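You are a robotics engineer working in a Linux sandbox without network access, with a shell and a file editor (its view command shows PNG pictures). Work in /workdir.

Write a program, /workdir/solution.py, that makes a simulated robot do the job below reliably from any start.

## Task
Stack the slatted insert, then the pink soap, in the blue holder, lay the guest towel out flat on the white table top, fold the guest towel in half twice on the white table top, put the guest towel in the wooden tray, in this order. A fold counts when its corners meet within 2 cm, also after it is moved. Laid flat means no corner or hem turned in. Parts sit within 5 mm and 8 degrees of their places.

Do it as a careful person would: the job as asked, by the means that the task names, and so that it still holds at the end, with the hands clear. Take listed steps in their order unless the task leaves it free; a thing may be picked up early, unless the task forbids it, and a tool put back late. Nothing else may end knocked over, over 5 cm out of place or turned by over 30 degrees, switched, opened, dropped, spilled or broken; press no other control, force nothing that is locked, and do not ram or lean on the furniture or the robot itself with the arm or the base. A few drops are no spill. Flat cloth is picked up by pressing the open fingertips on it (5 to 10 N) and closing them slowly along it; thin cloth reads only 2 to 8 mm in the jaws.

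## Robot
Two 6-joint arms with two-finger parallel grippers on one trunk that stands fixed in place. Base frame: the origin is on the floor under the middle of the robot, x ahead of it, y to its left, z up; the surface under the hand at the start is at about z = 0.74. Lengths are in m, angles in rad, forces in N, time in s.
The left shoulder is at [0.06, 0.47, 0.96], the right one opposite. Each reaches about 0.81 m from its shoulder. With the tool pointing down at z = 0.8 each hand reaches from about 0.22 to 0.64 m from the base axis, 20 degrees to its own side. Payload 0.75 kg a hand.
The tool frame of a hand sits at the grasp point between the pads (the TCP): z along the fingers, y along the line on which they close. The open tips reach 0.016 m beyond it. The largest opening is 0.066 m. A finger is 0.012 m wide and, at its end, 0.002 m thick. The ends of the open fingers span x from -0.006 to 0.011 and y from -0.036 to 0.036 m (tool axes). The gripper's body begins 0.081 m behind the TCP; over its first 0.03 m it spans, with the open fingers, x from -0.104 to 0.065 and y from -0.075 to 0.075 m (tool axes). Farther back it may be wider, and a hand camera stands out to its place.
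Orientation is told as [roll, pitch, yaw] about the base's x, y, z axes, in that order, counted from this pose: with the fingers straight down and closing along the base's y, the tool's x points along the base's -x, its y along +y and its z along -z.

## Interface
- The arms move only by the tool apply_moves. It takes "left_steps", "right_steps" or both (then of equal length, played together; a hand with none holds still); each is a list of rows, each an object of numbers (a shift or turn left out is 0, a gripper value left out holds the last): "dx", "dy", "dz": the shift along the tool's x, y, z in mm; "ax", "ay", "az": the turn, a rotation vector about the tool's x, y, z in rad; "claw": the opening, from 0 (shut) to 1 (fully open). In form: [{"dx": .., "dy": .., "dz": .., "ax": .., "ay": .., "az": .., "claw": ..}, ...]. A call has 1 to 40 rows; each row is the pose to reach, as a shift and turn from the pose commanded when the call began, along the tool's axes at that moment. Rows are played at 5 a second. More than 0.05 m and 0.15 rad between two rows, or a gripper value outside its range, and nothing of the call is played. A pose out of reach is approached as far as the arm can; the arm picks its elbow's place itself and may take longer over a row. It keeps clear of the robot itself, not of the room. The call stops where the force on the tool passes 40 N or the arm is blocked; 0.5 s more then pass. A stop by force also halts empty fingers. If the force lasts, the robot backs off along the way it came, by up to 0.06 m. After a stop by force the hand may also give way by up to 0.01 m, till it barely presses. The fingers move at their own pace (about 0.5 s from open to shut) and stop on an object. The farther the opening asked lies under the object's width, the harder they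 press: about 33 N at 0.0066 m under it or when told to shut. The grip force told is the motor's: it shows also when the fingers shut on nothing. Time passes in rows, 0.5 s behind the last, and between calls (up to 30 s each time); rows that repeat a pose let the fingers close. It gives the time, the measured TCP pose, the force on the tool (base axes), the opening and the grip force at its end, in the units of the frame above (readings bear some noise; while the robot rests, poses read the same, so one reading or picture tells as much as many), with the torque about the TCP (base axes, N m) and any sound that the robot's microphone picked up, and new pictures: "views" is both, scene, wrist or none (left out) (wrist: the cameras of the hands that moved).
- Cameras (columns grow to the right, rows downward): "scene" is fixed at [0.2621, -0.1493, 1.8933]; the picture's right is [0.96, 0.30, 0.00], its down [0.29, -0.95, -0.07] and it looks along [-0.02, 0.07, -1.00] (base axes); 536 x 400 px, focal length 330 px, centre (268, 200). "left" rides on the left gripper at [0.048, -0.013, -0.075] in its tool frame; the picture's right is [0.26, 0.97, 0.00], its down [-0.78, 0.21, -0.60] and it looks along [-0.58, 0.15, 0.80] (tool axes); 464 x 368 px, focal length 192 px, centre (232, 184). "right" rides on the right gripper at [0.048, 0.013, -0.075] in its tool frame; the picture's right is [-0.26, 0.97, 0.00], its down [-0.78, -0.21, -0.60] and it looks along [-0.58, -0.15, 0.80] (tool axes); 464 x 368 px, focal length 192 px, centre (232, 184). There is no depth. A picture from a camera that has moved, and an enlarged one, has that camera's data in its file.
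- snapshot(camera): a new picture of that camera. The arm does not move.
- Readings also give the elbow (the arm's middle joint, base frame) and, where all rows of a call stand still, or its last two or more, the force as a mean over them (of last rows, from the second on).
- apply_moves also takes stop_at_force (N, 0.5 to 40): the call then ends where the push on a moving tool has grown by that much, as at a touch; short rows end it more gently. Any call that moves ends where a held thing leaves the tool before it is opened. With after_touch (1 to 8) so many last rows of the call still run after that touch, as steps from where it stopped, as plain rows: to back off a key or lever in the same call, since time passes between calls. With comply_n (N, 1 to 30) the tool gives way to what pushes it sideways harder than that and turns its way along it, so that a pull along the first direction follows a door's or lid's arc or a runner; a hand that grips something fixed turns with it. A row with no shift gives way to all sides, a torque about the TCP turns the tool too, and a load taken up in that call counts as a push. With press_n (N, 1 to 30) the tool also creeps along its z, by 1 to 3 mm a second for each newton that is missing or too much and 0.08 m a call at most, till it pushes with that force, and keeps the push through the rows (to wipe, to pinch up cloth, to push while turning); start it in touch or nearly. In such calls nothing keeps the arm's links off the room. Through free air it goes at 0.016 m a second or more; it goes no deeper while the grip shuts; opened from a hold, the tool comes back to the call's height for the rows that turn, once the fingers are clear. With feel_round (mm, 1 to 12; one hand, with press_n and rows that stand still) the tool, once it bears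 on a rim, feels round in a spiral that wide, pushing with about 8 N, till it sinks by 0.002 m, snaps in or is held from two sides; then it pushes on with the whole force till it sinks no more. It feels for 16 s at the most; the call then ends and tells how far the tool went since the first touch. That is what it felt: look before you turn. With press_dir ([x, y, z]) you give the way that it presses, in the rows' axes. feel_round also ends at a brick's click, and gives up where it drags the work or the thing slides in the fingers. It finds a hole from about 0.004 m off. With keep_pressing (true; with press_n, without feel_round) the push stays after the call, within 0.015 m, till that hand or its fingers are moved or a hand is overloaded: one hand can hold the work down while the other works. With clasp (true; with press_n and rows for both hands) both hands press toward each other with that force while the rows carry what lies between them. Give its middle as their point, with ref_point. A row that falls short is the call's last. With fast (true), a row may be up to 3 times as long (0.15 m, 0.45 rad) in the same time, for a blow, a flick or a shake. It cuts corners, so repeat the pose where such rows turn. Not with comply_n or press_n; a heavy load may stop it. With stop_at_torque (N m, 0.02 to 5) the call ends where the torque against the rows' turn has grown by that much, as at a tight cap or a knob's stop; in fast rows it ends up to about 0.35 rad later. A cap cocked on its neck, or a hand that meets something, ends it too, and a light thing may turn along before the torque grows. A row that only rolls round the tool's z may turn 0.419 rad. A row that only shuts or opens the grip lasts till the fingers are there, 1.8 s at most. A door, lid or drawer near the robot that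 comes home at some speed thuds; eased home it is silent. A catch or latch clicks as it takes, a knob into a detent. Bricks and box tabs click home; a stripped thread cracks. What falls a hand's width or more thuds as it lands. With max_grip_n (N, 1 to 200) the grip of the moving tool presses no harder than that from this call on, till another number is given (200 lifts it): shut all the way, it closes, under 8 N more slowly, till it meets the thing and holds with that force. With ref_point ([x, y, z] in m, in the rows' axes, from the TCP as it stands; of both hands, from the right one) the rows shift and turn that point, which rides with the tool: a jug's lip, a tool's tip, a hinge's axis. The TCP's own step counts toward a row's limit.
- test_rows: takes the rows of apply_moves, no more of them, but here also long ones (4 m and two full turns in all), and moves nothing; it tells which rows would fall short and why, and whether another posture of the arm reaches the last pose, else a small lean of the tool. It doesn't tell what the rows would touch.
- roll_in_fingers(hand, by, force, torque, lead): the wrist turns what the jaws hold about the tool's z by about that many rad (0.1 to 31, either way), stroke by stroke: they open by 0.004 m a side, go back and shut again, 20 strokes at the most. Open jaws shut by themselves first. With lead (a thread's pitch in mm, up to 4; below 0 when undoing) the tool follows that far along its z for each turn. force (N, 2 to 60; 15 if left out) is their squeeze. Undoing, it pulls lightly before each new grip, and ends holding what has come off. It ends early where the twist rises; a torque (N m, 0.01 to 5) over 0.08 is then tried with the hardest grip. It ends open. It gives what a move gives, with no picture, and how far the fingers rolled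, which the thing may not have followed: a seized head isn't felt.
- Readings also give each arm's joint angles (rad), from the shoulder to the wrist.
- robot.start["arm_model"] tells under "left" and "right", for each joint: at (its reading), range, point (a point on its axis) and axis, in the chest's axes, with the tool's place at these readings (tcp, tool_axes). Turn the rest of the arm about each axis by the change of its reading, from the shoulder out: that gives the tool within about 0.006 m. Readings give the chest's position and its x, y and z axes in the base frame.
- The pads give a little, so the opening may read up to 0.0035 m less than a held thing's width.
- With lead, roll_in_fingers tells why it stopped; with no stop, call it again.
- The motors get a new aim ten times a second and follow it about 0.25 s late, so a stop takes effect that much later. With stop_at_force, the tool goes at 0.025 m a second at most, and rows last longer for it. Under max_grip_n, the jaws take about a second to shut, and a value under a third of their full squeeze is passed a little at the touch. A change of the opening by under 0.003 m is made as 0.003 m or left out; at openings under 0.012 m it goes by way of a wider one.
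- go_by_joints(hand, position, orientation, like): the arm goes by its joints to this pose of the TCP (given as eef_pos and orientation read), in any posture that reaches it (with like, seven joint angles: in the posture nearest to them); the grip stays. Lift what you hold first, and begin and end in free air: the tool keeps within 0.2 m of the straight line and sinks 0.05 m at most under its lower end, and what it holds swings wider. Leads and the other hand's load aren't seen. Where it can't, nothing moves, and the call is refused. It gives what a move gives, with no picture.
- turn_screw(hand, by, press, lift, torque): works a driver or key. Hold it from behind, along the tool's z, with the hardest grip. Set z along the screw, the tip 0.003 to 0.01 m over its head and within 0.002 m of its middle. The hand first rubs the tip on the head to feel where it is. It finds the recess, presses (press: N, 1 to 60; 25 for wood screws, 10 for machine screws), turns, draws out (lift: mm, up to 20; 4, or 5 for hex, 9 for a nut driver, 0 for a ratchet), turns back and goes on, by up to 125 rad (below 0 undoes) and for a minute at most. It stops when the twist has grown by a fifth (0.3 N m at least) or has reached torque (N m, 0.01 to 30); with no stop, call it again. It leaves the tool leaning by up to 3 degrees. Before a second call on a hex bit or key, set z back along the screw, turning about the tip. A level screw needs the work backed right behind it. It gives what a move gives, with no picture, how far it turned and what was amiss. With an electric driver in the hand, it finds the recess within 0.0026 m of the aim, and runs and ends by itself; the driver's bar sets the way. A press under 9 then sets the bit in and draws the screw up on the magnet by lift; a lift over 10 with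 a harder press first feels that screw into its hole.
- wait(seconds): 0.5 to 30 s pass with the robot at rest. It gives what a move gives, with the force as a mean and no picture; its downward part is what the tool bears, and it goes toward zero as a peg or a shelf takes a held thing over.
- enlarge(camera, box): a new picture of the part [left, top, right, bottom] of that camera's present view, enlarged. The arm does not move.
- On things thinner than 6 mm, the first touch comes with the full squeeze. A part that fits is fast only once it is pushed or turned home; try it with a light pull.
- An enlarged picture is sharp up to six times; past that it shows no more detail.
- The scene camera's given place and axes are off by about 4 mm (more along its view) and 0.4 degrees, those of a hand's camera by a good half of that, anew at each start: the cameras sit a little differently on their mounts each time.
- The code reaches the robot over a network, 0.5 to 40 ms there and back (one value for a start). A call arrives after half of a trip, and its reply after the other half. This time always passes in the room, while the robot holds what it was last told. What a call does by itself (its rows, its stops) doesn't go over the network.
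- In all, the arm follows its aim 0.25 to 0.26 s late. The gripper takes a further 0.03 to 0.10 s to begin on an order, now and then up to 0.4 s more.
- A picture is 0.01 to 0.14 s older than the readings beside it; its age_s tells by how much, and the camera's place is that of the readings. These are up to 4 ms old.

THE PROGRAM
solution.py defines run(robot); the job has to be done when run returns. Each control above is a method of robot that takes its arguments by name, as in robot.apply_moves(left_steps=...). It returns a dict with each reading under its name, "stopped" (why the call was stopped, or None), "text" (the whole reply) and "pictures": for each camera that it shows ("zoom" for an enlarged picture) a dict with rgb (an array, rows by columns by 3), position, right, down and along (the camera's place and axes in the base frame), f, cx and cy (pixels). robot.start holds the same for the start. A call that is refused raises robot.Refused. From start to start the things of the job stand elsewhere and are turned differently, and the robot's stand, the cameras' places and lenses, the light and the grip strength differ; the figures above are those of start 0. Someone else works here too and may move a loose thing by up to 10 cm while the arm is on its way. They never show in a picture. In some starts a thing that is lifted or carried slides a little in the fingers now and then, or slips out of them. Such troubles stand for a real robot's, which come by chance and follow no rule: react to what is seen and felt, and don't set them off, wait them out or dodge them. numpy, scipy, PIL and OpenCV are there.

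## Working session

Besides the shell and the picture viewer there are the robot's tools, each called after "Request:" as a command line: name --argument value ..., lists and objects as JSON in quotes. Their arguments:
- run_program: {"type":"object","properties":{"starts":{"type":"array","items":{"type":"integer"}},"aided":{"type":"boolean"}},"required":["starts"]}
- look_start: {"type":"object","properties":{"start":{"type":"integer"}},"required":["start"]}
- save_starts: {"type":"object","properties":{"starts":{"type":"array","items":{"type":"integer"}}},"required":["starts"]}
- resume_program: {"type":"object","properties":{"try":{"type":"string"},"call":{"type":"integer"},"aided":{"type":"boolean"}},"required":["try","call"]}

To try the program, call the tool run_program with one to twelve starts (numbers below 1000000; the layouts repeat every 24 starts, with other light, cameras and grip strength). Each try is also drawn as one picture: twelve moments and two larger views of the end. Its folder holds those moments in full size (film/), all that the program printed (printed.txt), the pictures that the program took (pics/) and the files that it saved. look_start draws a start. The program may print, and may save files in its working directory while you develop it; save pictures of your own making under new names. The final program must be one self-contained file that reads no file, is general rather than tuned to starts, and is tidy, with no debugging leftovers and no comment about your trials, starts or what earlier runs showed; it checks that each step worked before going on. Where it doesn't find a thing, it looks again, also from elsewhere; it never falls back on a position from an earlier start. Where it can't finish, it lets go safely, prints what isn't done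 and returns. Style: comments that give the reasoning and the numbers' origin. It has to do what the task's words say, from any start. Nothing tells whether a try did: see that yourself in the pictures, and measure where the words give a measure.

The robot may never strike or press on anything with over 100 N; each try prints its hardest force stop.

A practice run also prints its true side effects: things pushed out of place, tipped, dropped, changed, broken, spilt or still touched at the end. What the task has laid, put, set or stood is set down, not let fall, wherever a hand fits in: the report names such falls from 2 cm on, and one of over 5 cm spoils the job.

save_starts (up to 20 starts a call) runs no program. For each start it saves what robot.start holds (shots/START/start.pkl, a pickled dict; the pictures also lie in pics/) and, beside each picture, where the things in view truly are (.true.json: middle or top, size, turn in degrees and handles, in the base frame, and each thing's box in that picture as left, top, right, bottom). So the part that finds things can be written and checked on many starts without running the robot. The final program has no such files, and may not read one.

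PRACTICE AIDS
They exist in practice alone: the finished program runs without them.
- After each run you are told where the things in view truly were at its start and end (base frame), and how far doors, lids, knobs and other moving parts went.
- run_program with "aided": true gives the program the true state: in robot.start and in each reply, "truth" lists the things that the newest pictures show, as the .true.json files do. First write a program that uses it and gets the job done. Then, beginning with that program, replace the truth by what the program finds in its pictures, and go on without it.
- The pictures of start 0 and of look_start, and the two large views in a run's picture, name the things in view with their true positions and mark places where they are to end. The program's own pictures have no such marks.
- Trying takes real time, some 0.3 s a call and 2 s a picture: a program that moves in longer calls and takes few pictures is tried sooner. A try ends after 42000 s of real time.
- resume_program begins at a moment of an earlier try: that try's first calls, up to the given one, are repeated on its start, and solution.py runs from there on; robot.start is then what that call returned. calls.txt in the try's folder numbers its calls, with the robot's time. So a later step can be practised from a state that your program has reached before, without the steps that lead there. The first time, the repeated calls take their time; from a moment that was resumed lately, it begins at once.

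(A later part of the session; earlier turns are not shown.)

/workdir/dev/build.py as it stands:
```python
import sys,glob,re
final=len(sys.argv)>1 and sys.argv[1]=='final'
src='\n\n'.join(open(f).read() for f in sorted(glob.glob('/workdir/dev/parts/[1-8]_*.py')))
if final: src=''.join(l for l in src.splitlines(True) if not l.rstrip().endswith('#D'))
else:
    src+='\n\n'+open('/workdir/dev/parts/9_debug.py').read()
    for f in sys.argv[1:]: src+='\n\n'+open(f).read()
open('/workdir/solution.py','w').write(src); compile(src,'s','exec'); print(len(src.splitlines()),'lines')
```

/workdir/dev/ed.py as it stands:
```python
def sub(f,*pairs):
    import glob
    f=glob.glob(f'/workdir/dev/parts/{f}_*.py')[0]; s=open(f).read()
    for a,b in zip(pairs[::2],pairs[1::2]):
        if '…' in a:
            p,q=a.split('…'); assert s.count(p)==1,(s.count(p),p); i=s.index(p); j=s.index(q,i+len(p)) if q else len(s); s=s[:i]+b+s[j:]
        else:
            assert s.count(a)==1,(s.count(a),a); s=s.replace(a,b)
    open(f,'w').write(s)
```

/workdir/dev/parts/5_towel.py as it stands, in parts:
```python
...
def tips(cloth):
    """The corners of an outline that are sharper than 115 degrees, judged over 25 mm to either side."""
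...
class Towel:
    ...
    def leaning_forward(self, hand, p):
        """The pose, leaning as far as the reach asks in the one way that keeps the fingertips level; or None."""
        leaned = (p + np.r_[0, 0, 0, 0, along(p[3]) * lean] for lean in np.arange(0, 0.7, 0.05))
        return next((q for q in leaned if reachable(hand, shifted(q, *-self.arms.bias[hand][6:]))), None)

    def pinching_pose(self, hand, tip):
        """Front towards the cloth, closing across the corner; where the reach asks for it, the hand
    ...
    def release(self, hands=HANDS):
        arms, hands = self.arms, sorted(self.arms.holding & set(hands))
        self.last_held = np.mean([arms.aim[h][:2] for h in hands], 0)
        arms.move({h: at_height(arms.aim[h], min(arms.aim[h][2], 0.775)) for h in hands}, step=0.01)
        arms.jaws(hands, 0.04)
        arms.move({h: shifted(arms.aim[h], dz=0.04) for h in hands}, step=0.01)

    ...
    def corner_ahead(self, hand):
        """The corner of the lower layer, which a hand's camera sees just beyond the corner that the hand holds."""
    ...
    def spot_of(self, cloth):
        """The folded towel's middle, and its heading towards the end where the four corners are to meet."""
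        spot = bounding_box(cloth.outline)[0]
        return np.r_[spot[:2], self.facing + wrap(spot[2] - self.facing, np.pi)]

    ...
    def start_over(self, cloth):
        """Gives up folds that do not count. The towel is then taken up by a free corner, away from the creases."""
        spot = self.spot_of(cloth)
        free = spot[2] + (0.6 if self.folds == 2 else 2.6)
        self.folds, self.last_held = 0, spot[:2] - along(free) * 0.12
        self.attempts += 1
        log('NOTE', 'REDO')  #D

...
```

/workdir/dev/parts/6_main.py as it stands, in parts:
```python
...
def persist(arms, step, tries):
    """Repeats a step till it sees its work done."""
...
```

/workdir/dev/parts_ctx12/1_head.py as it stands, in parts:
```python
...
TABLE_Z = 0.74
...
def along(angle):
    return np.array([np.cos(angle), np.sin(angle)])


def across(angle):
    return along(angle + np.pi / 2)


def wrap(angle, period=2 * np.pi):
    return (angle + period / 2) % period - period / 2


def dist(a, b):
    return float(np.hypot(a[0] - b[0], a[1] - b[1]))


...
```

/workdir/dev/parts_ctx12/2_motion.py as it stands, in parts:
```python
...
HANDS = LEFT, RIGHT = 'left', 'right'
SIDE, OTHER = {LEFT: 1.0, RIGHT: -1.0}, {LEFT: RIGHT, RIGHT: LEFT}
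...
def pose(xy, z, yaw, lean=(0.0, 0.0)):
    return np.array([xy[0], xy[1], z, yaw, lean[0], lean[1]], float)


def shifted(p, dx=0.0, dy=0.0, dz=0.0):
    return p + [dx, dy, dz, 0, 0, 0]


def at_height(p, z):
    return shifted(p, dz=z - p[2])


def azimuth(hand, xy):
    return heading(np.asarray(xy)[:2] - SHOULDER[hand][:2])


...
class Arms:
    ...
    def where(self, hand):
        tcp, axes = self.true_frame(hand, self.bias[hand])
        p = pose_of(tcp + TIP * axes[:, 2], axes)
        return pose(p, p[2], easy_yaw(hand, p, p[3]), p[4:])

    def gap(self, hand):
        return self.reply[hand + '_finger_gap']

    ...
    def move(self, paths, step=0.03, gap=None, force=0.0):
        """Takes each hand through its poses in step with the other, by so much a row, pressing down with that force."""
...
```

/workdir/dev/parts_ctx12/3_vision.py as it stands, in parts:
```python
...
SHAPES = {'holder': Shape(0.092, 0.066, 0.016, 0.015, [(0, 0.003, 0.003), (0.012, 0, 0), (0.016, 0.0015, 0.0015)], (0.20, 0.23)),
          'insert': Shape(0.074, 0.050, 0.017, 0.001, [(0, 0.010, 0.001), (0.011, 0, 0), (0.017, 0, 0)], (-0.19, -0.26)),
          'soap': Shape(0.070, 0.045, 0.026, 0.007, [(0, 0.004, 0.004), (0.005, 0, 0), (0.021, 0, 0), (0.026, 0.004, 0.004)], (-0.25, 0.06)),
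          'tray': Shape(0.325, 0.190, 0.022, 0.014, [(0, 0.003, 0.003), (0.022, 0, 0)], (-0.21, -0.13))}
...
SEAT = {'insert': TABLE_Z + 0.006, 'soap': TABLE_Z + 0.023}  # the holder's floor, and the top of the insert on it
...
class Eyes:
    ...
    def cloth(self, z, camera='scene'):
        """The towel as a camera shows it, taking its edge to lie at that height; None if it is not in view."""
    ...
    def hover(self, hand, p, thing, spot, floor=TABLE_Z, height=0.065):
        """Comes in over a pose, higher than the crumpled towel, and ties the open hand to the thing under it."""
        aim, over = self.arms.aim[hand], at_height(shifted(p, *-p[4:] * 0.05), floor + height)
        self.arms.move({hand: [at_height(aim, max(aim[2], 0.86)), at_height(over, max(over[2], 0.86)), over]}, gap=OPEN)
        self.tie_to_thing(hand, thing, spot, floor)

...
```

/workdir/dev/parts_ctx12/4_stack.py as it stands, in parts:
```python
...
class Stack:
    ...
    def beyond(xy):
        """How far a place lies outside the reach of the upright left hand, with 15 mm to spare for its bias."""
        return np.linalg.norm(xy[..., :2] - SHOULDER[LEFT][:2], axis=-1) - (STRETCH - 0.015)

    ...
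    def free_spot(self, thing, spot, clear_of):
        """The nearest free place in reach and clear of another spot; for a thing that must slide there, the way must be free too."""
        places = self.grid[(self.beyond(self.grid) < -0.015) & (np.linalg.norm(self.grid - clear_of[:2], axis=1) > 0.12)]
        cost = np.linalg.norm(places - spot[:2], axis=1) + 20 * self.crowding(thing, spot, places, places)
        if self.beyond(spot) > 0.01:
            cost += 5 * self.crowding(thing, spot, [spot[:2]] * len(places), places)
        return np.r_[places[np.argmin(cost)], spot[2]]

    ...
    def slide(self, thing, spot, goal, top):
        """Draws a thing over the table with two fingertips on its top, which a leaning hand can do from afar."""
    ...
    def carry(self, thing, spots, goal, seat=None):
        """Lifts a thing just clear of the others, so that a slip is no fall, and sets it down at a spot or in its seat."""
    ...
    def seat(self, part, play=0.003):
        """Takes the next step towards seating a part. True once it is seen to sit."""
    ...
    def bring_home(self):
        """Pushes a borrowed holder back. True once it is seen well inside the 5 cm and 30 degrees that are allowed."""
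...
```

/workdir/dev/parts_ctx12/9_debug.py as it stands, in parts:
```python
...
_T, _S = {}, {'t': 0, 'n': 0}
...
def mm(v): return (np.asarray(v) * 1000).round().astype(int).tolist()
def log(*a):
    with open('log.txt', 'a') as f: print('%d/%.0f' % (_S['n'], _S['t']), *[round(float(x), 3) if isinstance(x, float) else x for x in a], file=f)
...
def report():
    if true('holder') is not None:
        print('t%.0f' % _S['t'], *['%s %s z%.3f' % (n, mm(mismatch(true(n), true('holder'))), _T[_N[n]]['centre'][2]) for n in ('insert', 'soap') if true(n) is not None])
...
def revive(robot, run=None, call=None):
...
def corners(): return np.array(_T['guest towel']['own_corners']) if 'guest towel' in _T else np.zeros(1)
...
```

```bash
cd /workdir; cat > dev/t33.py <<'E'
import sys,glob,re,json,numpy as np
for a in sys.argv[1:]:
  for d in sorted(glob.glob(f'/workdir/runs/{a}*')):
    out=''
    for l in open(d+'/log.txt'):
        n=l.split('/')[0]; t=l.split(' ',1)[1].strip()
        if t.startswith('gaps'): g=t[6:-1]
        if 'REDO' in t: out+='\n  REDO '
        if t.startswith('cloth') and 'TRUE' in t: C=np.array(json.loads(t[t.index('[['):]))
        if t.startswith('span'):
            r=np.sort(np.linalg.norm(C-[390,440,800],axis=1)).round().astype(int); s=re.findall(r'\d+',t)
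            out+='%s:g%s[%d,%d]%s '%(n,g,r[0],r[1],s[0] if s else None)
    print(d[-7:],out)
E
python3 dev/t33.py 280 268_start50 268_start63
```

```text
start74 200:g65[62,130]416 219:g48[20,157]458 
  REDO 442:g37[26,219]434 461:g20[18,200]463 
start80 196:g26[23,182]459 
  REDO 353:g42[20,25]246 373:g38[58,193]360 393:g46[29,209]315 414:g39[73,84]413 435:g27[45,153]448 
  REDO 596:g23[17,181]472 
start89 166:g59[35,64]389 187:g38[66,83]377 208:g32[16,186]417 229:g46[32,171]424 251:g49[26,193]443 
  REDO 390:g115[171,194]196 410:g70[22,30]369 431:g59[66,94]372 452:g66[19,237]465 
  REDO 695:g59[12,17]395 716:g98[73,109]400 736:g59[9,12]404 756:g123[93,103]353 778:g77[18,23]342 798:g49[73,87]396 819:g38[15,117]468 858:g24[10,160]383 879:g38[10,208]456 
start95 149:g28[40,175]445 
  REDO 308:g36[102,103]217 329:g28[81,120]118 351:g28[10,149]439 372:g36[56,125]436 392:g28[9,197]423 413:g96[33,142]389 434:g28[17,197]466 
  REDO 571:g32[129,131]210 590:g80[99,112]207 610:g44[103,126]200 629:g56[93,104]218 649:g44[114,135]212 668:g84[88,89]207 688:g56[105,115]204 709:g56[77,127]389 729:g32[11,12]394 750:g56[108,120]378 770:g32[9,207]484 
  REDO 927:g32[10,10]44 947:g52[15,28]379 967:g40[89,102]386 
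start50 153:g80[42,66]387 174:g44[16,184]453 
  REDO 296:g28[7,21]395 316:g112[71,82]393 336:g40[16,220]429 358:g24[12,148]425 379:g24[32,163]451 
  REDO 521:g32[13,25]399 542:g32[69,81]395 563:g40[14,164]415 584:g68[21,86]391 605:g36[8,129]425 627:g60[25,187]460 
  REDO 769:g32[8,14]398 789:g28[68,102]396 810:g44[13,183]446 
start63 139:g60[76,128]422 158:g31[19,211]446 200:g29[25,195]456 243:g24[19,197]466 287:g24[17,160]469 330:g26[17,165]465 374:g29[15,166]463 417:g26[17,150]461 534:g19[75,128]415 554:g36[19,148]456 
  REDO 744:g108[179,192]191 765:g48[5,15]210 786:g29[22,199]398 808:g24[37,183]450 
```

```bash
cd /workdir; grep -E "peak|span|zone" runs/268_start63/log.txt | sed 's/, /,/g' | cut -c1-100 | head -50; python3 dev/pp.py 4 .6 268s63:170-186z,212-228z
```

```text
7/7 zone 0.157 0.255 0.68
139/189   span (422,[354,20],947)
158/229   span (446,[358,-5],1673)
169/250   peak right [474,83] 362 1737 0.192 False
175/265   peak right [473,77] 367 1744 0.352 False
200/310   span (456,[418,-15],1635)
213/333   peak right [476,82] 365 1744 0.303 False
216/340   peak right [312,82] 363 1742 0.011 True
219/347   peak right [475,79] 366 1714 0.304 False
222/354   peak right [314,82] 362 1777 0.013 True
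243/391   span (466,[451,-22],1556)
259/422   peak right [320,71] 367 1738 0.021 True
262/429   peak left [442,247] 359 1715 0.026 True
262/429   peak right [473,71] 371 1685 0.317 False
265/436   peak right [319,72] 367 1708 0.019 True
287/474   span (469,[447,-26],972)
299/497   peak right [465,66] 372 1697 0.323 False
302/504   peak right [327,72] 363 1737 0.026 True
305/511   peak left [440,242] 353 1679 0.027 True
305/511   peak right [467,67] 372 1732 0.32 False
308/518   peak right [327,69] 365 1741 0.022 True
330/557   span (465,[445,-21],1123)
343/580   peak left [436,248] 356 1717 0.013 True
343/580   peak right [470,71] 370 1709 0.299 False
346/587   peak right [324,77] 360 1769 0.025 True
349/594   peak left [435,248] 356 1697 0.018 True
349/594   peak right [467,69] 369 1702 0.306 False
352/602   peak right [325,76] 360 1763 0.026 True
374/639   span (463,[459,-18],1113)
386/662   peak left [432,254] 360 1703 0.013 True
386/662   peak right [465,78] 362 1725 0.28 False
389/669   peak right [319,77] 362 1823 0.013 True
392/676   peak left [432,255] 361 1690 0.024 True
392/676   peak right [464,75] 363 1701 0.284 False
395/683   peak right [323,77] 360 1791 0.015 True
417/721   span (461,[334,-17],1718)
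430/744   peak left [432,253] 360 1724 0.045 True
430/744   peak right [436,65] 358 1993 0.011 False
433/751   peak left [334,246] 362 1671 0.145 True
433/751   peak right [325,78] 359 1787 0.009 True
440/760   peak left [335,246] 362 1657 0.146 True
534/915   span (415,[334,29],1732)
554/955   span (456,[427,-14],1774)
566/977   peak left [473,251] 379 1733 0.291 True
566/977   peak right [464,72] 365 1742 0.013 False
573/985   peak left [473,249] 377 1736 0.292 True
744/1240   span (191,[375,250],1714)
765/1282   span (210,[453,240],1472)
786/1326   span (398,[467,49],1782)
808/1365   span (450,[242,15],1797)
```

View /workdir/m1.png

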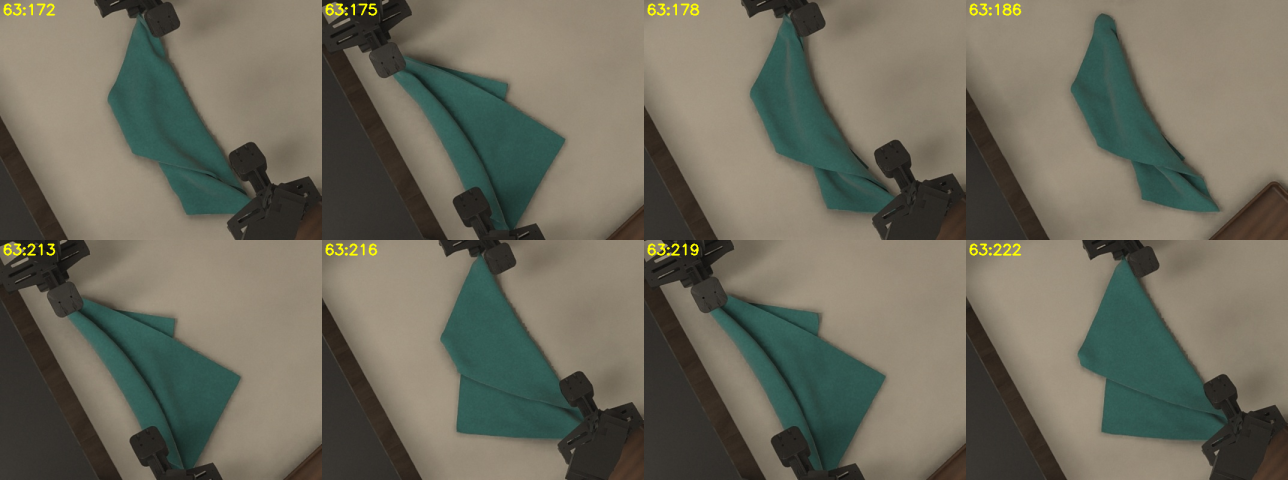

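```bash
cd /workdir; for s in 95 89 80; do grep -E " half | end " runs/280_start$s/log.txt | awk '{if($2=="end") printf "\n%s%s ",$3,$4; else printf "(%s,%s@%s) ",$5,$6,$7}'; done
```

```text
[522,64] (-213,0@-90) (-199,1@-59) (-192,8@-48) (-179,12@-40) 
[520,66] (-220,0@-91) (-200,1@-52) (-190,10@-44) (-187,13@-41) 
[510,77] (-216,0@-90) (-195,18@-63) (['row,2@(row) (['row,2@(row) (-176,27@-47) 
[510,67] (-212,-1@-90) (-198,0@-61) (-193,0@-52) 
[512,68] (-216,-1@-91) (-198,2@-56) (-188,3@-45) 
[512,67] (-202,0@-90) (-200,0@-80) (-199,0@-74) (-198,0@-70) 
[514,67] (-209,0@-91) (-195,1@-65) (-194,1@-60) (-191,3@-57) 
[518,59] (-208,0@-91) (-194,0@-61) (-189,0@-55) 
[514,61] (-210,0@-91) (-195,0@-64) 
```

```bash
cd /workdir; grep -h "size 2" runs/268_start70/log.txt runs/245_start{48,65,51}/log.txt runs/280_start{89,95}/log.txt | cut -c1-50; python3 - <<'E'
import sys; sys.path.insert(0,'dev')
from ed import sub
sub(5,"        for stages in ([(-0.118…        self.release()\n        self.folds, self.facing = 1",
'''        # The upper layer will be the inner one of the second fold and have 2 cm to spare at the left end, so it is laid
        # short there. At the right end it is laid 1 cm over, which the lower layer makes up when it is drawn to the tray.
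        allowance = {LEFT: (-0.002, -0.013), RIGHT: (0.010, -0.007)}
        for stages in ([(-0.118, 0.89), (-0.108, 0.85), (-0.07, 0.82), (-0.05, 0.80)], [(-0.025, 0.775), (-0.005, 0.756)]):
            lower = {h: self.corner_ahead(h) for h in HANDS}
            log('  lower', mm(list(lower.values())), mm(corners())); _S['z'] = corners()[..., -1]  #D
            middle = (lower[LEFT][1] + lower[RIGHT][1]) / 2
            goals = {h: shifted(pose([lower[h][0], middle + half * SIDE[h]], 0, -toe * SIDE[h]), *allowance[h]) for h in HANDS}
            arms.move({h: [shifted(goals[h], x, 0, z) for x, z in stages] for h in HANDS}, step=0.015)
''',
"self.half_length = 0.193","self.half_length = 0.195","0.187, 0.199)","0.189, 0.201)",
"    def pinching_pose(self, hand, tip):…        xy = tip.xy",'''    def pinching_pose(self, hand, tip, either_way=False):
        """Front towards the cloth, closing across the corner; where the reach asks for it, the hand turns away from its
        shoulder by up to 0.8 rad. None if that is not enough. Turned right about, it leaves a twist in the corner.""" 
'''.replace('""" \n','"""\n'),
"        yaws = out + np.linspace(np.clip…        return next((p for p in poses",'''        fronts = (tip.inward, tip.inward + np.pi) if either_way else (tip.inward,)
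        poses = (self.leaning_forward(hand, pose(xy, TABLE_Z, yaw)) for front in fronts
                 for yaw in out + np.linspace(np.clip(wrap(front - out), -2.7, 2.7), 0, 20) if abs(wrap(yaw - front)) < 0.8)
''',
"p = tip and self.pinching_pose(hand, tip)","p = tip and self.pinching_pose(hand, tip, either_way=True)",
"        for path in (inward, outward) * 2:","        for k, path in enumerate((inward, outward) * 2):",
"if tip and self.pinching_pose(hand, tip) is not None:","if tip and self.pinching_pose(hand, tip, either_way=k > 0) is not None:",
"def take_diagonal(self, cloth):","def take_diagonal(self, cloth, inside):",
"arms, middle = self.arms, cloth.outline.mean(0)\n","arms, middle = self.arms, cloth.outline.mean(0) if inside is None else inside\n",
"found = sorted(tips(cloth), key=lambda tip: -dist(tip.xy, away_from))","found = sorted(tips(cloth), key=lambda tip: -dist(tip.xy, away_from)) if inside is None else []",
"def spread(self, cloth):","def spread(self, cloth, inside=None):",
"self.take_diagonal(cloth) and","self.take_diagonal(cloth, inside) and",
'''        """Gives up folds that do not count.…        self.attempts += 1
        log('NOTE', 'REDO')  #D
''','''        """Gives up folds that do not count. A pinch at a corner would lift all layers as they are, so the
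        towel is taken by the face of its top layer, some centimetres inside the free corner."""
        spot, ahead = self.spot_of(cloth), 0.06 if self.folds == 2 else -0.14
        self.folds = 0
''',
"        log('NOTE', 'REDO')  #D\n","        log('NOTE', 'REDO')  #D\n        self.spread(cloth, spot[:2] + along(spot[2]) * ahead + across(spot[2]) * 0.025)\n",
"            self.start_over(cloth)\n        if self.folds == 2:","            self.start_over(cloth)\n            return False\n        if self.folds == 2:",
"(0.215, 0.165)","(0.215, 0.158)")
sub(2,"        for h in sorted(self.holding):\n","        for h in [h for h in HANDS if h in self.holding or self.gap(h) < 0.03]:\n")
sub(4,"def slide(self, thing, spot, goal, top):","def slide(self, thing, spot, goal, floor=TABLE_Z):",
"        yaw = azimuth(hand, spot)\n        start, end","        yaw, top = azimuth(hand, spot), SEAT['insert'] if thing == 'holder' else floor + SHAPES[thing].height\n        start, end",
"self.eyes.hover(hand, start, thing, spot)\n        self.borrowed |= thing == 'holder'","self.eyes.hover(hand, start, thing, spot, floor)\n        self.borrowed |= thing == 'holder' or floor == SEAT['insert']",
"        thing, goal, site = part, holder, holder\n","""        under = spots.get('insert', holder) if part == 'soap' else holder  # the insert has some play in the holder
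        aim = holder + np.r_[np.clip(under[:2] - holder[:2], -0.003, 0.003) / 2, 0]
        if offset < 0.006:  # a near miss tends to repeat itself
            aim[:2] += (aim - spots[part])[:2] / 2
        thing, goal, site = part, aim, holder
""",
"        if thing == 'holder' and part == 'soap':…        return False\n\n    def bring_home",
'''        if thing == 'holder' and part == 'soap':  # the insert in it leaves no room for a finger, but takes it along
            self.slide('insert', under, goal, SEAT['insert'])
        elif self.beyond(spots[thing]) < (0.02 if offset < 0.04 else 0.01):
            self.carry(thing, spots, goal, SEAT[part] if goal is aim else None)
        elif part == 'soap' and offset < 0.025:  # it slides on the insert more easily than the holder does on the table
            self.slide(part, spots[part], aim, SEAT[part])
        else:
            self.slide(thing, spots[thing], self.free_spot(thing, spots[thing], site))
''')
sub(6,"    at_home = persist…\n\ndef run",'''    if not undone and not persist(arms, lambda: stack.seat('soap', 0.004) and stack.bring_home(), 15):  # the push may shift it
        undone.append('the soap still in its place')
    report()  #D
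    return undone if persist(arms, stack.bring_home, 4) else undone + ['the holder back where it stood']
''')
E
python3 dev/build.py; sed -n '/def slide/,/def carry/p' dev/parts/4_stack.py
```

```text
439/598   size 2 [199, 140] [140, 138] 0.96
489/653   size 2 [198, 148] [148, 141] 0.939
286/409   size 2 [199, 147] [144, 144] 0.952
338/466   size 2 [202, 141] [141, 140] 0.948
343/488   size 2 [199, 142] [139, 141] 0.963
359/508   size 2 [201, 143] [143, 141] 0.961
408/562   size 2 [202, 141] [141, 140] 0.954
465/631   size 2 [204, 139] [138, 139] 0.96
480/651   size 2 [205, 140] [138, 139] 0.953
529/706   size 2 [207, 170] [150, 170] 0.878
819/1234   size 2 [205, 142] [137, 142] 0.944
836/1254   size 2 [206, 145] [140, 144] 0.937
361/525   size 2 [223, 142] [137, 138] 0.901
645/982   size 2 [214, 146] [141, 145] 0.912
663/1002   size 2 [215, 144] [139, 143] 0.911
991/1539   size 2 [200, 142] [140, 141] 0.957
1007/1559   size 2 [200, 141] [139, 141] 0.952
276/381   size 2 [210, 150] [149, 146] 0.926
540/799   size 2 [213, 145] [145, 140] 0.931
896/1406   size 2 [206, 152] [144, 151] 0.924
1550 lines
    def slide(self, thing, spot, goal, floor=TABLE_Z):
        """Draws a thing over the table with two fingertips on its top, which a leaning hand can do from afar."""
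        arms, hand = self.arms, min(HANDS, key=lambda h: max(dist(SHOULDER[h], spot), dist(SHOULDER[h], goal)))
        yaw, top = azimuth(hand, spot), SEAT['insert'] if thing == 'holder' else floor + SHAPES[thing].height
        start, end = (within_reach(hand, pose(s, top, yaw, along(yaw) * 0.2)) for s in (spot, goal))
        log('slide', thing, hand, start, end)  #D
        self.eyes.hover(hand, start, thing, spot, floor)
        self.borrowed |= thing == 'holder' or floor == SEAT['insert']
        arms.move({hand: [shifted(start, dz=0.035), shifted(start, dz=0.012)]}, step=0.006, gap=0.025)
        arms.bear([hand], 2.0)
        arms.move({hand: at_height(end, arms.aim[hand][2])}, step=0.008, force=2.0)
        arms.move({hand: shifted(arms.aim[hand], dz=0.03)}, step=0.01)

    def carry(self, thing, spots, goal, seat=None):
```

```bash
cd /workdir; python3 - <<'E'
import sys; sys.path.insert(0,'dev')
from ed import sub
sub(4,"elif part == 'soap' and offset < 0.025:","elif part == 'soap' and offset < 0.04:")
E
cat > dev/x24.py <<'E'
def run(robot):
    arms, eyes, towel, stack = revive(robot, '280_start74', 701)
    print(persist(arms, lambda: stack.seat('soap', 0.004) and stack.bring_home(), 8)); report()
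E
python3 dev/build.py dev/x24.py
```

```text
1555 lines
```

Request:
resume_program --try "280_start74" --call 701 --aided true

```text
start 74: the program ran to its end; ended at 1082 s after 80 calls; force stops 0; side effects: none; picture: runs/281_start74/film.png
truly, at the start (base frame, m): soap holder middle [0.513, -0.071, 0.748], turned -22.0 degrees; slatted insert middle [0.435, 0.377, 0.748], turned 62.0 degrees; guest soap middle [0.695, 0.188, 0.753], turned 84.0 degrees; guest towel middle [0.274, 0.198, 0.761], its own corners [[0.251, 0.295, 0.743], [0.238, 0.162, 0.743], [0.233, 0.136, 0.788], [0.341, 0.313, 0.743]], 26% lying open; white table top top [0.52, -0.12, 0.74], turned -90.0 degrees; towel tray top [0.482, -0.442, 0.746], turned -84.0 degrees
truly, at the end (base frame, m): soap holder middle [0.535, -0.044, 0.748], turned -28.0 degrees; slatted insert middle [0.536, -0.045, 0.754], turned 153.0 degrees; guest soap middle [0.533, -0.041, 0.776], turned 155.0 degrees; guest towel middle [0.485, -0.443, 0.759], its own corners [[0.57, -0.369, 0.758], [0.579, -0.374, 0.759], [0.57, -0.374, 0.767], [0.561, -0.355, 0.749]], 28% lying open; white table top top [0.52, -0.12, 0.74], turned -90.0 degrees; towel tray top [0.482, -0.442, 0.746], turned -84.0 degrees
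True
t1082 insert [1, 17] z0.754 soap [4, 52] z0.776
```

```bash
cd /workdir; sed 's/, /,/g' runs/281*/log.txt | cut -c1-150 | head -30
```

```text
706/980 survey scene h [545,-47,-484] 0.57 e[10,-3,4] i [546,-49,-468] 0.60 e[11,-4,3] s [544,-35,-488] 0.97 e[11,-3,1]
706/980 slide soap right [ 0.544 -0.035  0.789  0.732  0.227  0.204] [ 0.546 -0.048  0.789  0.732  0.202  0.18 ]
708/985   sees soap [-2,7,-17] 1.0
708/985   tie r True [1,-8,3,13,-3,5] rest [0,1] 102
711/989   bear 2.0 [794] [6.9]
719/997 survey scene h [545,-47,2658] 0.61 e[10,-3,5] i [546,-48,2676] 0.58 e[11,-3,6] s [540,-41,-460] 0.97 e[11,-3,12]
719/997 slide soap right [ 0.54  -0.041  0.789  0.73   0.203  0.182] [ 0.546 -0.048  0.789  0.73   0.203  0.18 ]
721/1002   sees soap [1,0,-3] 1.07
721/1002   tie r True [-1,0,0,1,-1,1] rest [0,0] 107
724/1006   bear 2.0 [793] [7.6]
731/1014 survey scene h [545,-47,-487] 0.67 e[10,-3,2] i [546,-48,-460] 0.56 e[11,-3,12] s [541,-42,-453] 0.97 e[11,-2,1]
731/1014 slide soap right [ 0.541 -0.042  0.789  0.727  0.202  0.18 ] [ 0.546 -0.048  0.789  0.727  0.204  0.18 ]
733/1019   sees soap [0,0,-14] 1.07
733/1019   tie r True [0,0,0,6,1,1] rest [0,1] 107
736/1023   bear 2.0 [794] [6.5]
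743/1031 survey scene h [545,-47,-487] 0.62 e[10,-3,2] i [546,-48,-464] 0.57 e[10,-3,7] s [541,-42,-456] 0.97 e[11,-3,-2]
743/1031 slide soap right [ 0.541 -0.042  0.789  0.727  0.205  0.183] [ 0.546 -0.048  0.789  0.727  0.204  0.18 ]
745/1036   sees soap [0,0,0] 1.07
745/1036   tie r True [0,0,0,0,-1,2] rest [0,1] 107
748/1040   bear 2.0 [794] [8.7]
755/1048 survey scene h [545,-47,-488] 0.64 e[10,-3,1] i [547,-48,-461] 0.56 e[11,-3,10] s [542,-42,-441] 0.97 e[11,-3,13]
755/1048 slide soap right [ 0.542 -0.042  0.789  0.726  0.207  0.184] [ 0.546 -0.048  0.789  0.726  0.205  0.181]
757/1053   sees soap [0,0,-1] 1.07
757/1053   tie r True [0,0,0,1,0,1] rest [0,1] 107
760/1056   bear 2.0 [794] [4.9]
767/1065 survey scene h [545,-47,-485] 0.81 e[10,-3,4] i [547,-48,-456] 0.56 e[11,-3,15] s [541,-44,-424] 0.97 e[11,-2,13]
767/1065 slide soap right [ 0.541 -0.044  0.789  0.724  0.2    0.177] [ 0.548 -0.049  0.789  0.724  0.208  0.182]
769/1070   sees soap [0,0,-3] 1.02
769/1070   tie r True [0,0,0,2,-1,2] rest [0,1] 102
772/1073   bear 2.0 [794] [6.1]
```

```bash
cd /workdir; python3 - <<'E'
import sys; sys.path.insert(0,'dev')
from ed import sub
sub(4,"        arms.move({hand: at_height(end, arms.aim[hand][2])}, step=0.008, force=2.0)\n        arms.move({hand: shifted(arms.aim[hand], dz=0.03)}, step=0.01)\n",
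'''        end = shifted(end, *(arms.where(hand) - start)[:3])
        arms.move({hand: end}, step=0.008, force=2.0)
        for _ in range(3):  # the soft arm trails by a centimetre for each newton of drag
            arms.move({hand: shifted(arms.aim[hand], *(end - arms.where(hand))[:2])}, force=2.0)
            log('  trail', mm(end - arms.where(hand))[:2])  #D
        arms.move({hand: [end, shifted(end, dz=0.03)]}, step=0.01)
''')
E
python3 dev/build.py dev/x24.py
```

```text
1559 lines
```

Request:
resume_program --try "280_start74" --call 701 --aided true

```text
start 74: the program ran to its end; ended at 1000 s after 22 calls; force stops 0; side effects: none; picture: runs/282_start74/film.png
truly, at the start (base frame, m): soap holder middle [0.513, -0.071, 0.748], turned -22.0 degrees; slatted insert middle [0.435, 0.377, 0.748], turned 62.0 degrees; guest soap middle [0.695, 0.188, 0.753], turned 84.0 degrees; guest towel middle [0.274, 0.198, 0.761], its own corners [[0.251, 0.295, 0.743], [0.238, 0.162, 0.743], [0.233, 0.136, 0.788], [0.341, 0.313, 0.743]], 26% lying open; white table top top [0.52, -0.12, 0.74], turned -90.0 degrees; towel tray top [0.482, -0.442, 0.746], turned -84.0 degrees
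truly, at the end (base frame, m): soap holder middle [0.535, -0.044, 0.748], turned -28.0 degrees; slatted insert middle [0.535, -0.045, 0.754], turned 153.0 degrees; guest soap middle [0.535, -0.046, 0.776], turned 153.0 degrees; guest towel middle [0.485, -0.443, 0.759], its own corners [[0.57, -0.369, 0.758], [0.579, -0.374, 0.759], [0.57, -0.374, 0.767], [0.561, -0.355, 0.749]], 28% lying open; white table top top [0.52, -0.12, 0.74], turned -90.0 degrees; towel tray top [0.482, -0.442, 0.746], turned -84.0 degrees
True
t1000 insert [1, 17] z0.754 soap [2, 17] z0.776
```

```bash
cd /workdir; grep -E "survey|trail" runs/282*/log.txt | sed 's/, /,/g'  | cut -c1-150 | head -30; python3 dev/build.py
```

```text
706/980 survey scene h [545,-47,-484] 0.57 e[10,-3,5] i [546,-49,-466] 0.60 e[11,-4,5] s [544,-35,-487] 0.97 e[11,-3,2]
714/991   trail [-3,2]
715/992   trail [-3,2]
716/993   trail [-2,2]
721/1000 survey scene h [545,-47,-484] 0.92 e[10,-3,5] i [546,-48,-470] 0.67 e[11,-3,1] s [546,-49,-467] 0.97 e[11,-3,4]
723/1000 survey scene h [545,-47,-484] 0.92 e[10,-3,4] i [546,-48,-470] 0.67 e[11,-3,1] s [546,-49,-467] 0.97 e[11,-3,4]
1554 lines
```

Request:
run_program --starts '[87,90,82,75,86]' --aided true

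```text
start 87: the program ran to its end; ended at 805 s after 585 calls; force stops 0; side effects: none; picture: runs/283_start87/film.png
truly, at the start (base frame, m): soap holder middle [0.584, 0.303, 0.748], turned 10.0 degrees; slatted insert middle [0.502, 0.54, 0.748], turned -108.0 degrees; guest soap middle [0.566, 0.062, 0.753], turned 141.0 degrees; guest towel middle [0.364, 0.311, 0.761], its own corners [[0.356, 0.411, 0.743], [0.321, 0.282, 0.743], [0.313, 0.253, 0.793], [0.448, 0.41, 0.743]], 26% lying open; white table top top [0.57, 0.03, 0.74], turned -90.0 degrees; towel tray top [0.497, -0.204, 0.746], turned -78.0 degrees; wooden tray middle [0.497, -0.204, 0.751], turned -78.0 degrees
truly, at the end (base frame, m): soap holder middle [0.58, 0.314, 0.748], turned 9.0 degrees; slatted insert middle [0.581, 0.312, 0.754], turned -171.0 degrees; guest soap middle [0.582, 0.312, 0.776], turned -171.0 degrees; guest towel middle [0.49, -0.207, 0.76], its own corners [[0.562, -0.127, 0.769], [0.564, -0.114, 0.749], [0.575, -0.128, 0.754], [0.565, -0.127, 0.763]], 27% lying open; white table top top [0.57, 0.03, 0.74], turned -90.0 degrees; towel tray top [0.497, -0.204, 0.746], turned -78.0 degrees
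t778 insert [1, 0] z0.754 soap [2, 0] z0.776
t804 insert [2, 0] z0.754 soap [3, 0] z0.776
Done.

start 90: the program ran to its end; ended at 1759 s after 1137 calls; force stops 0; side effects: none; picture: runs/283_start90/film.png
truly, at the start (base frame, m): soap holder middle [0.678, 0.416, 0.748], turned -29.0 degrees; slatted insert middle [0.546, 0.459, 0.748], turned -128.0 degrees; guest soap middle [0.574, 0.293, 0.753], turned -2.0 degrees; guest towel middle [0.373, 0.266, 0.761], its own corners [[0.387, 0.364, 0.743], [0.324, 0.246, 0.743], [0.308, 0.224, 0.784], [0.485, 0.346, 0.743]], 26% lying open; white table top top [0.62, -0.02, 0.74], turned -90.0 degrees; towel tray top [0.536, -0.34, 0.746], turned -99.0 degrees; wooden tray middle [0.536, -0.34, 0.751], turned -99.0 degrees
truly, at the end (base frame, m): soap holder middle [0.676, 0.429, 0.748], turned -20.0 degrees; slatted insert middle [0.674, 0.427, 0.754], turned 159.0 degrees; guest soap middle [0.676, 0.428, 0.776], turned -21.0 degrees; guest towel middle [0.386, 0.257, 0.749], its own corners [[0.375, 0.471, 0.743], [0.384, 0.169, 0.743], [0.408, 0.039, 0.743], [0.345, 0.353, 0.743]], 58% lying open; white table top top [0.62, -0.02, 0.74], turned -90.0 degrees; towel tray top [0.536, -0.34, 0.746], turned -99.0 degrees
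Setback: the pinch did not take the cloth
Setback: the move stopped: stopped in row 27 (right hand): the held thing left the tool; the commanded pose is now the measured one
Setback: the pinch did not take the cloth
t1726 insert [3, 17] z0.754 soap [0, 17] z0.776
t1726 insert [3, 17] z0.754 soap [0, 17] z0.776
Not done: the towel laid out, folded twice and in the tray

start 82: the program ran to its end; ended at 1554 s after 1049 calls; force stops 0; side effects: none; picture: runs/283_start82/film.png
truly, at the start (base frame, m): soap holder middle [0.489, 0.285, 0.748], turned -95.0 degrees; slatted insert middle [0.632, 0.187, 0.748], turned -7.0 degrees; guest soap middle [0.435, -0.005, 0.753], turned 109.0 degrees; guest towel middle [0.308, 0.351, 0.761], its own corners [[0.324, 0.444, 0.743], [0.26, 0.33, 0.743], [0.316, 0.203, 0.743], [0.397, 0.438, 0.743]], 28% lying open; white table top top [0.52, -0.02, 0.74], turned -90.0 degrees; towel tray top [0.397, -0.25, 0.746], turned -64.0 degrees; wooden tray middle [0.397, -0.25, 0.751], turned -64.0 degrees
truly, at the end (base frame, m): soap holder middle [0.512, 0.288, 0.748], turned -117.0 degrees; slatted insert middle [0.513, 0.288, 0.754], turned 65.0 degrees; guest soap middle [0.514, 0.292, 0.776], turned 64.0 degrees; guest towel middle [0.377, -0.007, 0.753], its own corners [[0.421, 0.037, 0.763], [0.502, 0.066, 0.744], [0.503, 0.052, 0.744], [0.36, 0.03, 0.769]], 29% lying open; white table top top [0.52, -0.02, 0.74], turned -90.0 degrees; towel tray top [0.397, -0.251, 0.746], turned -64.0 degrees; wooden tray middle [0.397, -0.251, 0.751], turned -64.0 degrees
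Setback: the pinch did not take the cloth
Setback: the pinch did not take the cloth
Setback: the pinch did not take the cloth
Setback: the move stopped: stopped in row 6 (left hand): the held thing left the tool; the commanded pose is now the measured one
Setback: the move stopped: stopped in row 3 (right hand): the held thing left the tool; the commanded pose is now the measured one
Setback: the pinch did not take the cloth
Setback: the pinch did not take the cloth
Setback: the pinch did not take the cloth
Setback: the move stopped: stopped in row 11 (left hand): the held thing left the tool; the commanded pose is now the measured one
Setback: the pinch did not take the cloth
t1522 insert [0, 35] z0.754 soap [3, 17] z0.776
t1522 insert [0, 35] z0.754 soap [3, 17] z0.776
Not done: the towel laid out, folded twice and in the tray

start 75: the program ran to its end; ended at 1815 s after 1169 calls; force stops 0; side effects: none; picture: runs/283_start75/film.png
truly, at the start (base frame, m): soap holder middle [0.629, 0.221, 0.748], turned -29.0 degrees; slatted insert middle [0.513, 0.506, 0.748], turned 166.0 degrees; guest soap middle [0.664, 0.379, 0.753], turned 119.0 degrees; guest towel middle [0.306, 0.349, 0.761], its own corners [[0.305, 0.44, 0.743], [0.262, 0.318, 0.743], [0.317, 0.212, 0.743], [0.381, 0.451, 0.743]], 28% lying open; white table top top [0.57, 0.03, 0.74], turned -90.0 degrees; towel tray top [0.564, -0.249, 0.746], turned -107.0 degrees; wooden tray middle [0.564, -0.249, 0.751], turned -107.0 degrees
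truly, at the end (base frame, m): soap holder middle [0.639, 0.231, 0.748], turned -22.0 degrees; slatted insert middle [0.64, 0.231, 0.754], turned 158.0 degrees; guest soap middle [0.638, 0.231, 0.776], turned 159.0 degrees; guest towel middle [0.356, 0.249, 0.754], its own corners [[0.29, 0.02, 0.748], [0.318, 0.264, 0.743], [0.358, 0.443, 0.751], [0.428, 0.224, 0.743]], 39% lying open; white table top top [0.57, 0.03, 0.74], turned -90.0 degrees; towel tray top [0.577, -0.255, 0.746], turned -108.0 degrees
Setback: the move stopped: out of reach
Setback: the pinch did not take the cloth
Setback: the move stopped: stopped in row 29 (right hand): the held thing left the tool; the commanded pose is now the measured one
t1776 insert [1, 17] z0.754 soap [1, 0] z0.776
t1776 insert [1, 17] z0.754 soap [1, 0] z0.776
Not done: the towel laid out, folded twice and in the tray

start 86: the program ran to its end; ended at 1742 s after 1120 calls; force stops 0; side effects: none; picture: runs/283_start86/film.png
truly, at the start (base frame, m): soap holder middle [0.572, 0.233, 0.748], turned 33.0 degrees; slatted insert middle [0.515, 0.415, 0.748], turned 50.0 degrees; guest soap middle [0.556, 0.011, 0.753], turned -37.0 degrees; guest towel middle [0.294, 0.268, 0.761], its own corners [[0.314, 0.366, 0.743], [0.238, 0.255, 0.743], [0.29, 0.141, 0.743], [0.399, 0.345, 0.743]], 30% lying open; white table top top [0.52, -0.02, 0.74], turned -90.0 degrees; towel tray top [0.513, -0.262, 0.746], turned -116.0 degrees; wooden tray middle [0.513, -0.262, 0.751], turned -116.0 degrees
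truly, at the end (base frame, m): soap holder middle [0.572, 0.239, 0.748], turned 35.0 degrees; slatted insert middle [0.569, 0.24, 0.754], turned 35.0 degrees; guest soap middle [0.572, 0.238, 0.776], turned 36.0 degrees; guest towel middle [0.478, 0.013, 0.746], its own corners [[0.285, 0.069, 0.752], [0.673, 0.087, 0.75], [0.67, 0.087, 0.743], [0.275, 0.068, 0.743]], 52% lying open; white table top top [0.52, -0.02, 0.74], turned -90.0 degrees; towel tray top [0.524, -0.269, 0.746], turned -118.0 degrees
Setback: the pinch did not take the cloth
t1700 insert [3, 0] z0.754 soap [3, 0] z0.776
t1700 insert [3, 0] z0.754 soap [3, 0] z0.776
Not done: the towel laid out, folded twice and in the tray
```

```bash
cd /workdir; python3 dev/sm.py 283; python3 dev/f2.py 283; python3 dev/t33.py 283
```

```text
* 283s75 1166/1812 sh ch ci ss cs .D ...248:F1(15,12)(-1,-2) .g62/67z793 283:reach 283:!move stopped: out of reach .292:F1(0,-10)(25,5) REDO 300:!pinch did not take cloth .D .D .D ...462:!row 29 (right hand): held thing left tool; c .D .D .D ...636:F1(14,10)(4,11) .g50/92z783 .679:Q24 .700:Q23 M? REDO D .D .D .D ..858:F1(-2,-3)(-7,-7) .g53/90z782 .902:Q13 .920:Q14 M4=13 n9.2 n8.4 .969:Q30 REDO .D .D .D .D .D .D push | t1776 insert [1,17] z0.754 soap [1,0] z0.776 Not done: the towel laid out,folded twice and in the tray
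* 283s82 1047/1551 ch si ci ss cs .D .D ...D ..350:!pinch did not take cloth 355:anch 356:anch .369:!pinch did not take cloth ..414:anch 415:anch ....485:F1(6,3)(-2,-7) .g24/119z778 .530:Q35 REDO D .D .D ..655:!pinch did not take cloth ..690:F1(11,0)(-1,-10) .g26/86z780 724:!row 6 (left hand): held thing left tool; com .732:F1(-156,-2)(153,1) REDO D .D .D .840:!row 3 (right hand): held thing left tool; co ..881:!pinch did not take cloth .901:!pinch did not take cloth ..942:!pinch did not take cloth 947:anch 948:anch ..977:F1(14,4)(3,-6) .g23/90z778 1010:!row 11 (left hand): held thing left tool; co .1018:F1(60,7)(-1,14) REDO 1029:!pinch did not take cloth push | t1522 insert [0,35] z0.754 soap [3,17] z0.776 Not done: the towel laid out,folded twice and in the tray
* 283s86 1117/1738 ch ci ci ss cs cs .D .D 242:anch ....314:F1(1,-6)(1,-10) .g68/64z787 .362:Q18 .381:Q18 M4=18 REDO D .D .D .D ...556:F1(7,-3)(3,9) .g52/77z792 .603:Q23 .622:Q23 M? REDO D .D .D ....797:F1(-9,1)(-5,-12) .g62/67z798 .839:Q26 .856:Q25 M? REDO D .D .D .D .D 1006:anch ..1038:!pinch did not take cloth ...1091:F1(0,-3)(3,-12) push 1117:reach | t1700 insert [3,0] z0.754 soap [3,0] z0.776 Not done: the towel laid out,folded twice and in the tray
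* 283s87 585/804 ch ci ss cs cs .D .D ..245:F1(-4,5)(-4,-12) .g56/112z787 .291:Q23 .308:Q23 M4=24 REDO D .D ...440:F1(-2,-6)(9,-17) .g56/84z788 .486:Q14 .503:Q15 M4=16 n9.5 n8.4 .550:Q18 M3=12 push | t804 insert [2,0] z0.754 soap [3,0] z0.776 Done.
* 283s90 1135/1756 ci sh ci cs .D .D ...247:!pinch did not take cloth 252:anch ..280:F1(11,7)(-1,-5) .g47/95z783 317:reach 323:anch .325:Q23 M? REDO D .D ...472:F1(14,2)(14,-12) .g32/40z795 .517:Q124 M? REDO D .D 602:anch ...651:F1(28,3)(2,-9) .g25/65z782 .696:Q32 M? REDO D .D ..829:anch .832:F1(20,3)(10,-14) .g30/47z778 .879:Q24 .901:Q24 M? REDO D .D 980:!row 27 (right hand): held thing left tool; c .D .1017:!pinch did not take cloth 1020:anch .D .D .D .D .D push | t1726 insert [3,17] z0.754 soap [0,17] z0.776 Not done: the towel laid out,folded twice and in the tray
283s75:679 F1(14,10)(4,11) g50/92 len194@-46 209x142 | 7,-18 18,-8 -6,-5 Q24 | 6,-17 18,-8 -5,-4 Q23
283s75:902 F1(-2,-3)(-7,-7) g53/90 len198@-75 202x141 | -3,3 -3,-4 -13,-2 Q13 | -2,3 -2,-4 -14,-1 Q14 n n | -4,21 -1,-9 -13,-4 Q30
283s82:530 F1(6,3)(-2,-7) g24/119 len196@-59 199x158 | 0,-7 -9,-34 -25,-15 Q35
283s86:362 F1(1,-6)(1,-10) g68/64 len202@-54 205x140 | -6,-2 2,-8 -16,-4 Q18 | -6,-1 1,-7 -17,-4 Q18
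283s86:603 F1(7,-3)(3,9) g52/77 len190@-52 208x144 | -3,-5 19,-13 2,-10 Q23 | -3,-7 19,-14 2,-10 Q23
283s86:839 F1(-9,1)(-5,-12) g62/67 len198@-40 201x149 | 1,9 -11,1 -22,12 Q26 | 2,10 -10,0 -22,13 Q25
283s87:291 F1(-4,5)(-4,-12) g56/112 len200@-41 202x145 | 5,2 -2,-2 -18,0 Q23 | 4,2 -2,-3 -19,0 Q23
283s87:486 F1(-2,-6)(9,-17) g56/84 len196@-49 198x145 | -5,3 -13,6 -12,7 Q14 | -6,4 -13,7 -12,7 Q15 n n | -8,16 -10,3 -13,4 Q18
283s90:325 F1(11,7)(-1,-5) g47/95 len197@-42 201x151 | 4,-11 6,1 -12,5 Q23
283s90:517 F1(14,2)(14,-12) g32/40 len192@-56 199x147 | 0,-14 -93,-81 -18,4 Q124
283s90:696 F1(28,3)(2,-9) g25/65 len191@-41 206x153 | 1,-26 12,3 -6,6 Q32
283s90:879 F1(20,3)(10,-14) g30/47 len194@-43 200x146 | 0,-14 -3,9 -16,4 Q24 | 0,-14 -3,9 -15,3 Q24
start75 162:g36[23,192]457 
  REDO 318:g59[11,22]377 338:g50[86,94]384 357:g25[8,192]468 483:g39[8,157]469 524:g109[18,136]438 545:g25[6,125]454 
  REDO 730:g59[36,44]320 750:g59[93,96]374 771:g48[51,78]385 791:g62[18,163]441 
  REDO 1001:g31[51,235]383 1021:g39[19,156]417 1043:g36[27,215]434 1065:g56[10,170]441 1127:g20[19,219]432 1147:g28[32,199]431 
start82 162:g57[23,171]439 183:g19[18,180]467 278:g30[18,117]444 
  REDO 542:g65[18,37]329 563:g39[70,113]361 584:g42[15,159]448 
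  REDO 744:g36[104,199]270 765:g42[47,170]418 787:g56[24,182]463 
  REDO 
start86 185:g27[19,188]43 205:g40[30,143]443 
  REDO 410:g132[27,29]188 430:g40[25,149]384 450:g54[49,203]362 470:g50[26,176]461 
  REDO 651:g117[30,35]196 672:g60[18,242]427 692:g27[21,207]452 
  REDO 885:g69[33,42]314 905:g85[93,97]383 925:g43[16,138]431 945:g93[16,154]423 965:g30[18,161]456 
start87 159:g62[45,110]29 179:g31[24,138]460 
  REDO 337:g64[35,57]342 357:g39[12,136]455 
start90 137:g65[45,118]399 157:g40[19,178]446 
  REDO 354:g45[41,181]380 374:g40[10,169]466 
  REDO 546:g45[41,173]387 566:g22[17,213]472 
  REDO 725:g53[43,182]373 745:g25[16,192]451 
  REDO 930:g43[15,182]394 950:g22[16,120]462 1001:g55[48,71]387 1036:g50[76,77]391 1056:g43[16,220]428 1077:g35[25,187]419 1098:g37[22,184]435 1119:g85[28,113]410 
```

```bash
cd /workdir; sed -n 359,366p runs/280_start74/calls.txt; grep -n snapshot runs/280_start74/calls.txt | awk -F: '$1>370 && $1<412' | cut -d: -f2 | tr '\n' ';'; python3 dev/pp.py 4 .6 280s74:412z,637z 283s75:969z 283s87:550z
```

```text
359 496.1 s go_by_joints
360 496.8 s go_by_joints
361 496.8 s snapshot
362 496.9 s enlarge
363 496.9 s snapshot
364 497.0 s enlarge
365 500.4 s apply_moves
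366 502.7 s apply_moves
373 505.7 s snapshot;376 507.1 s snapshot;382 516.9 s snapshot;403 535.6 s snapshot;411 552.8 s snapshot;
```

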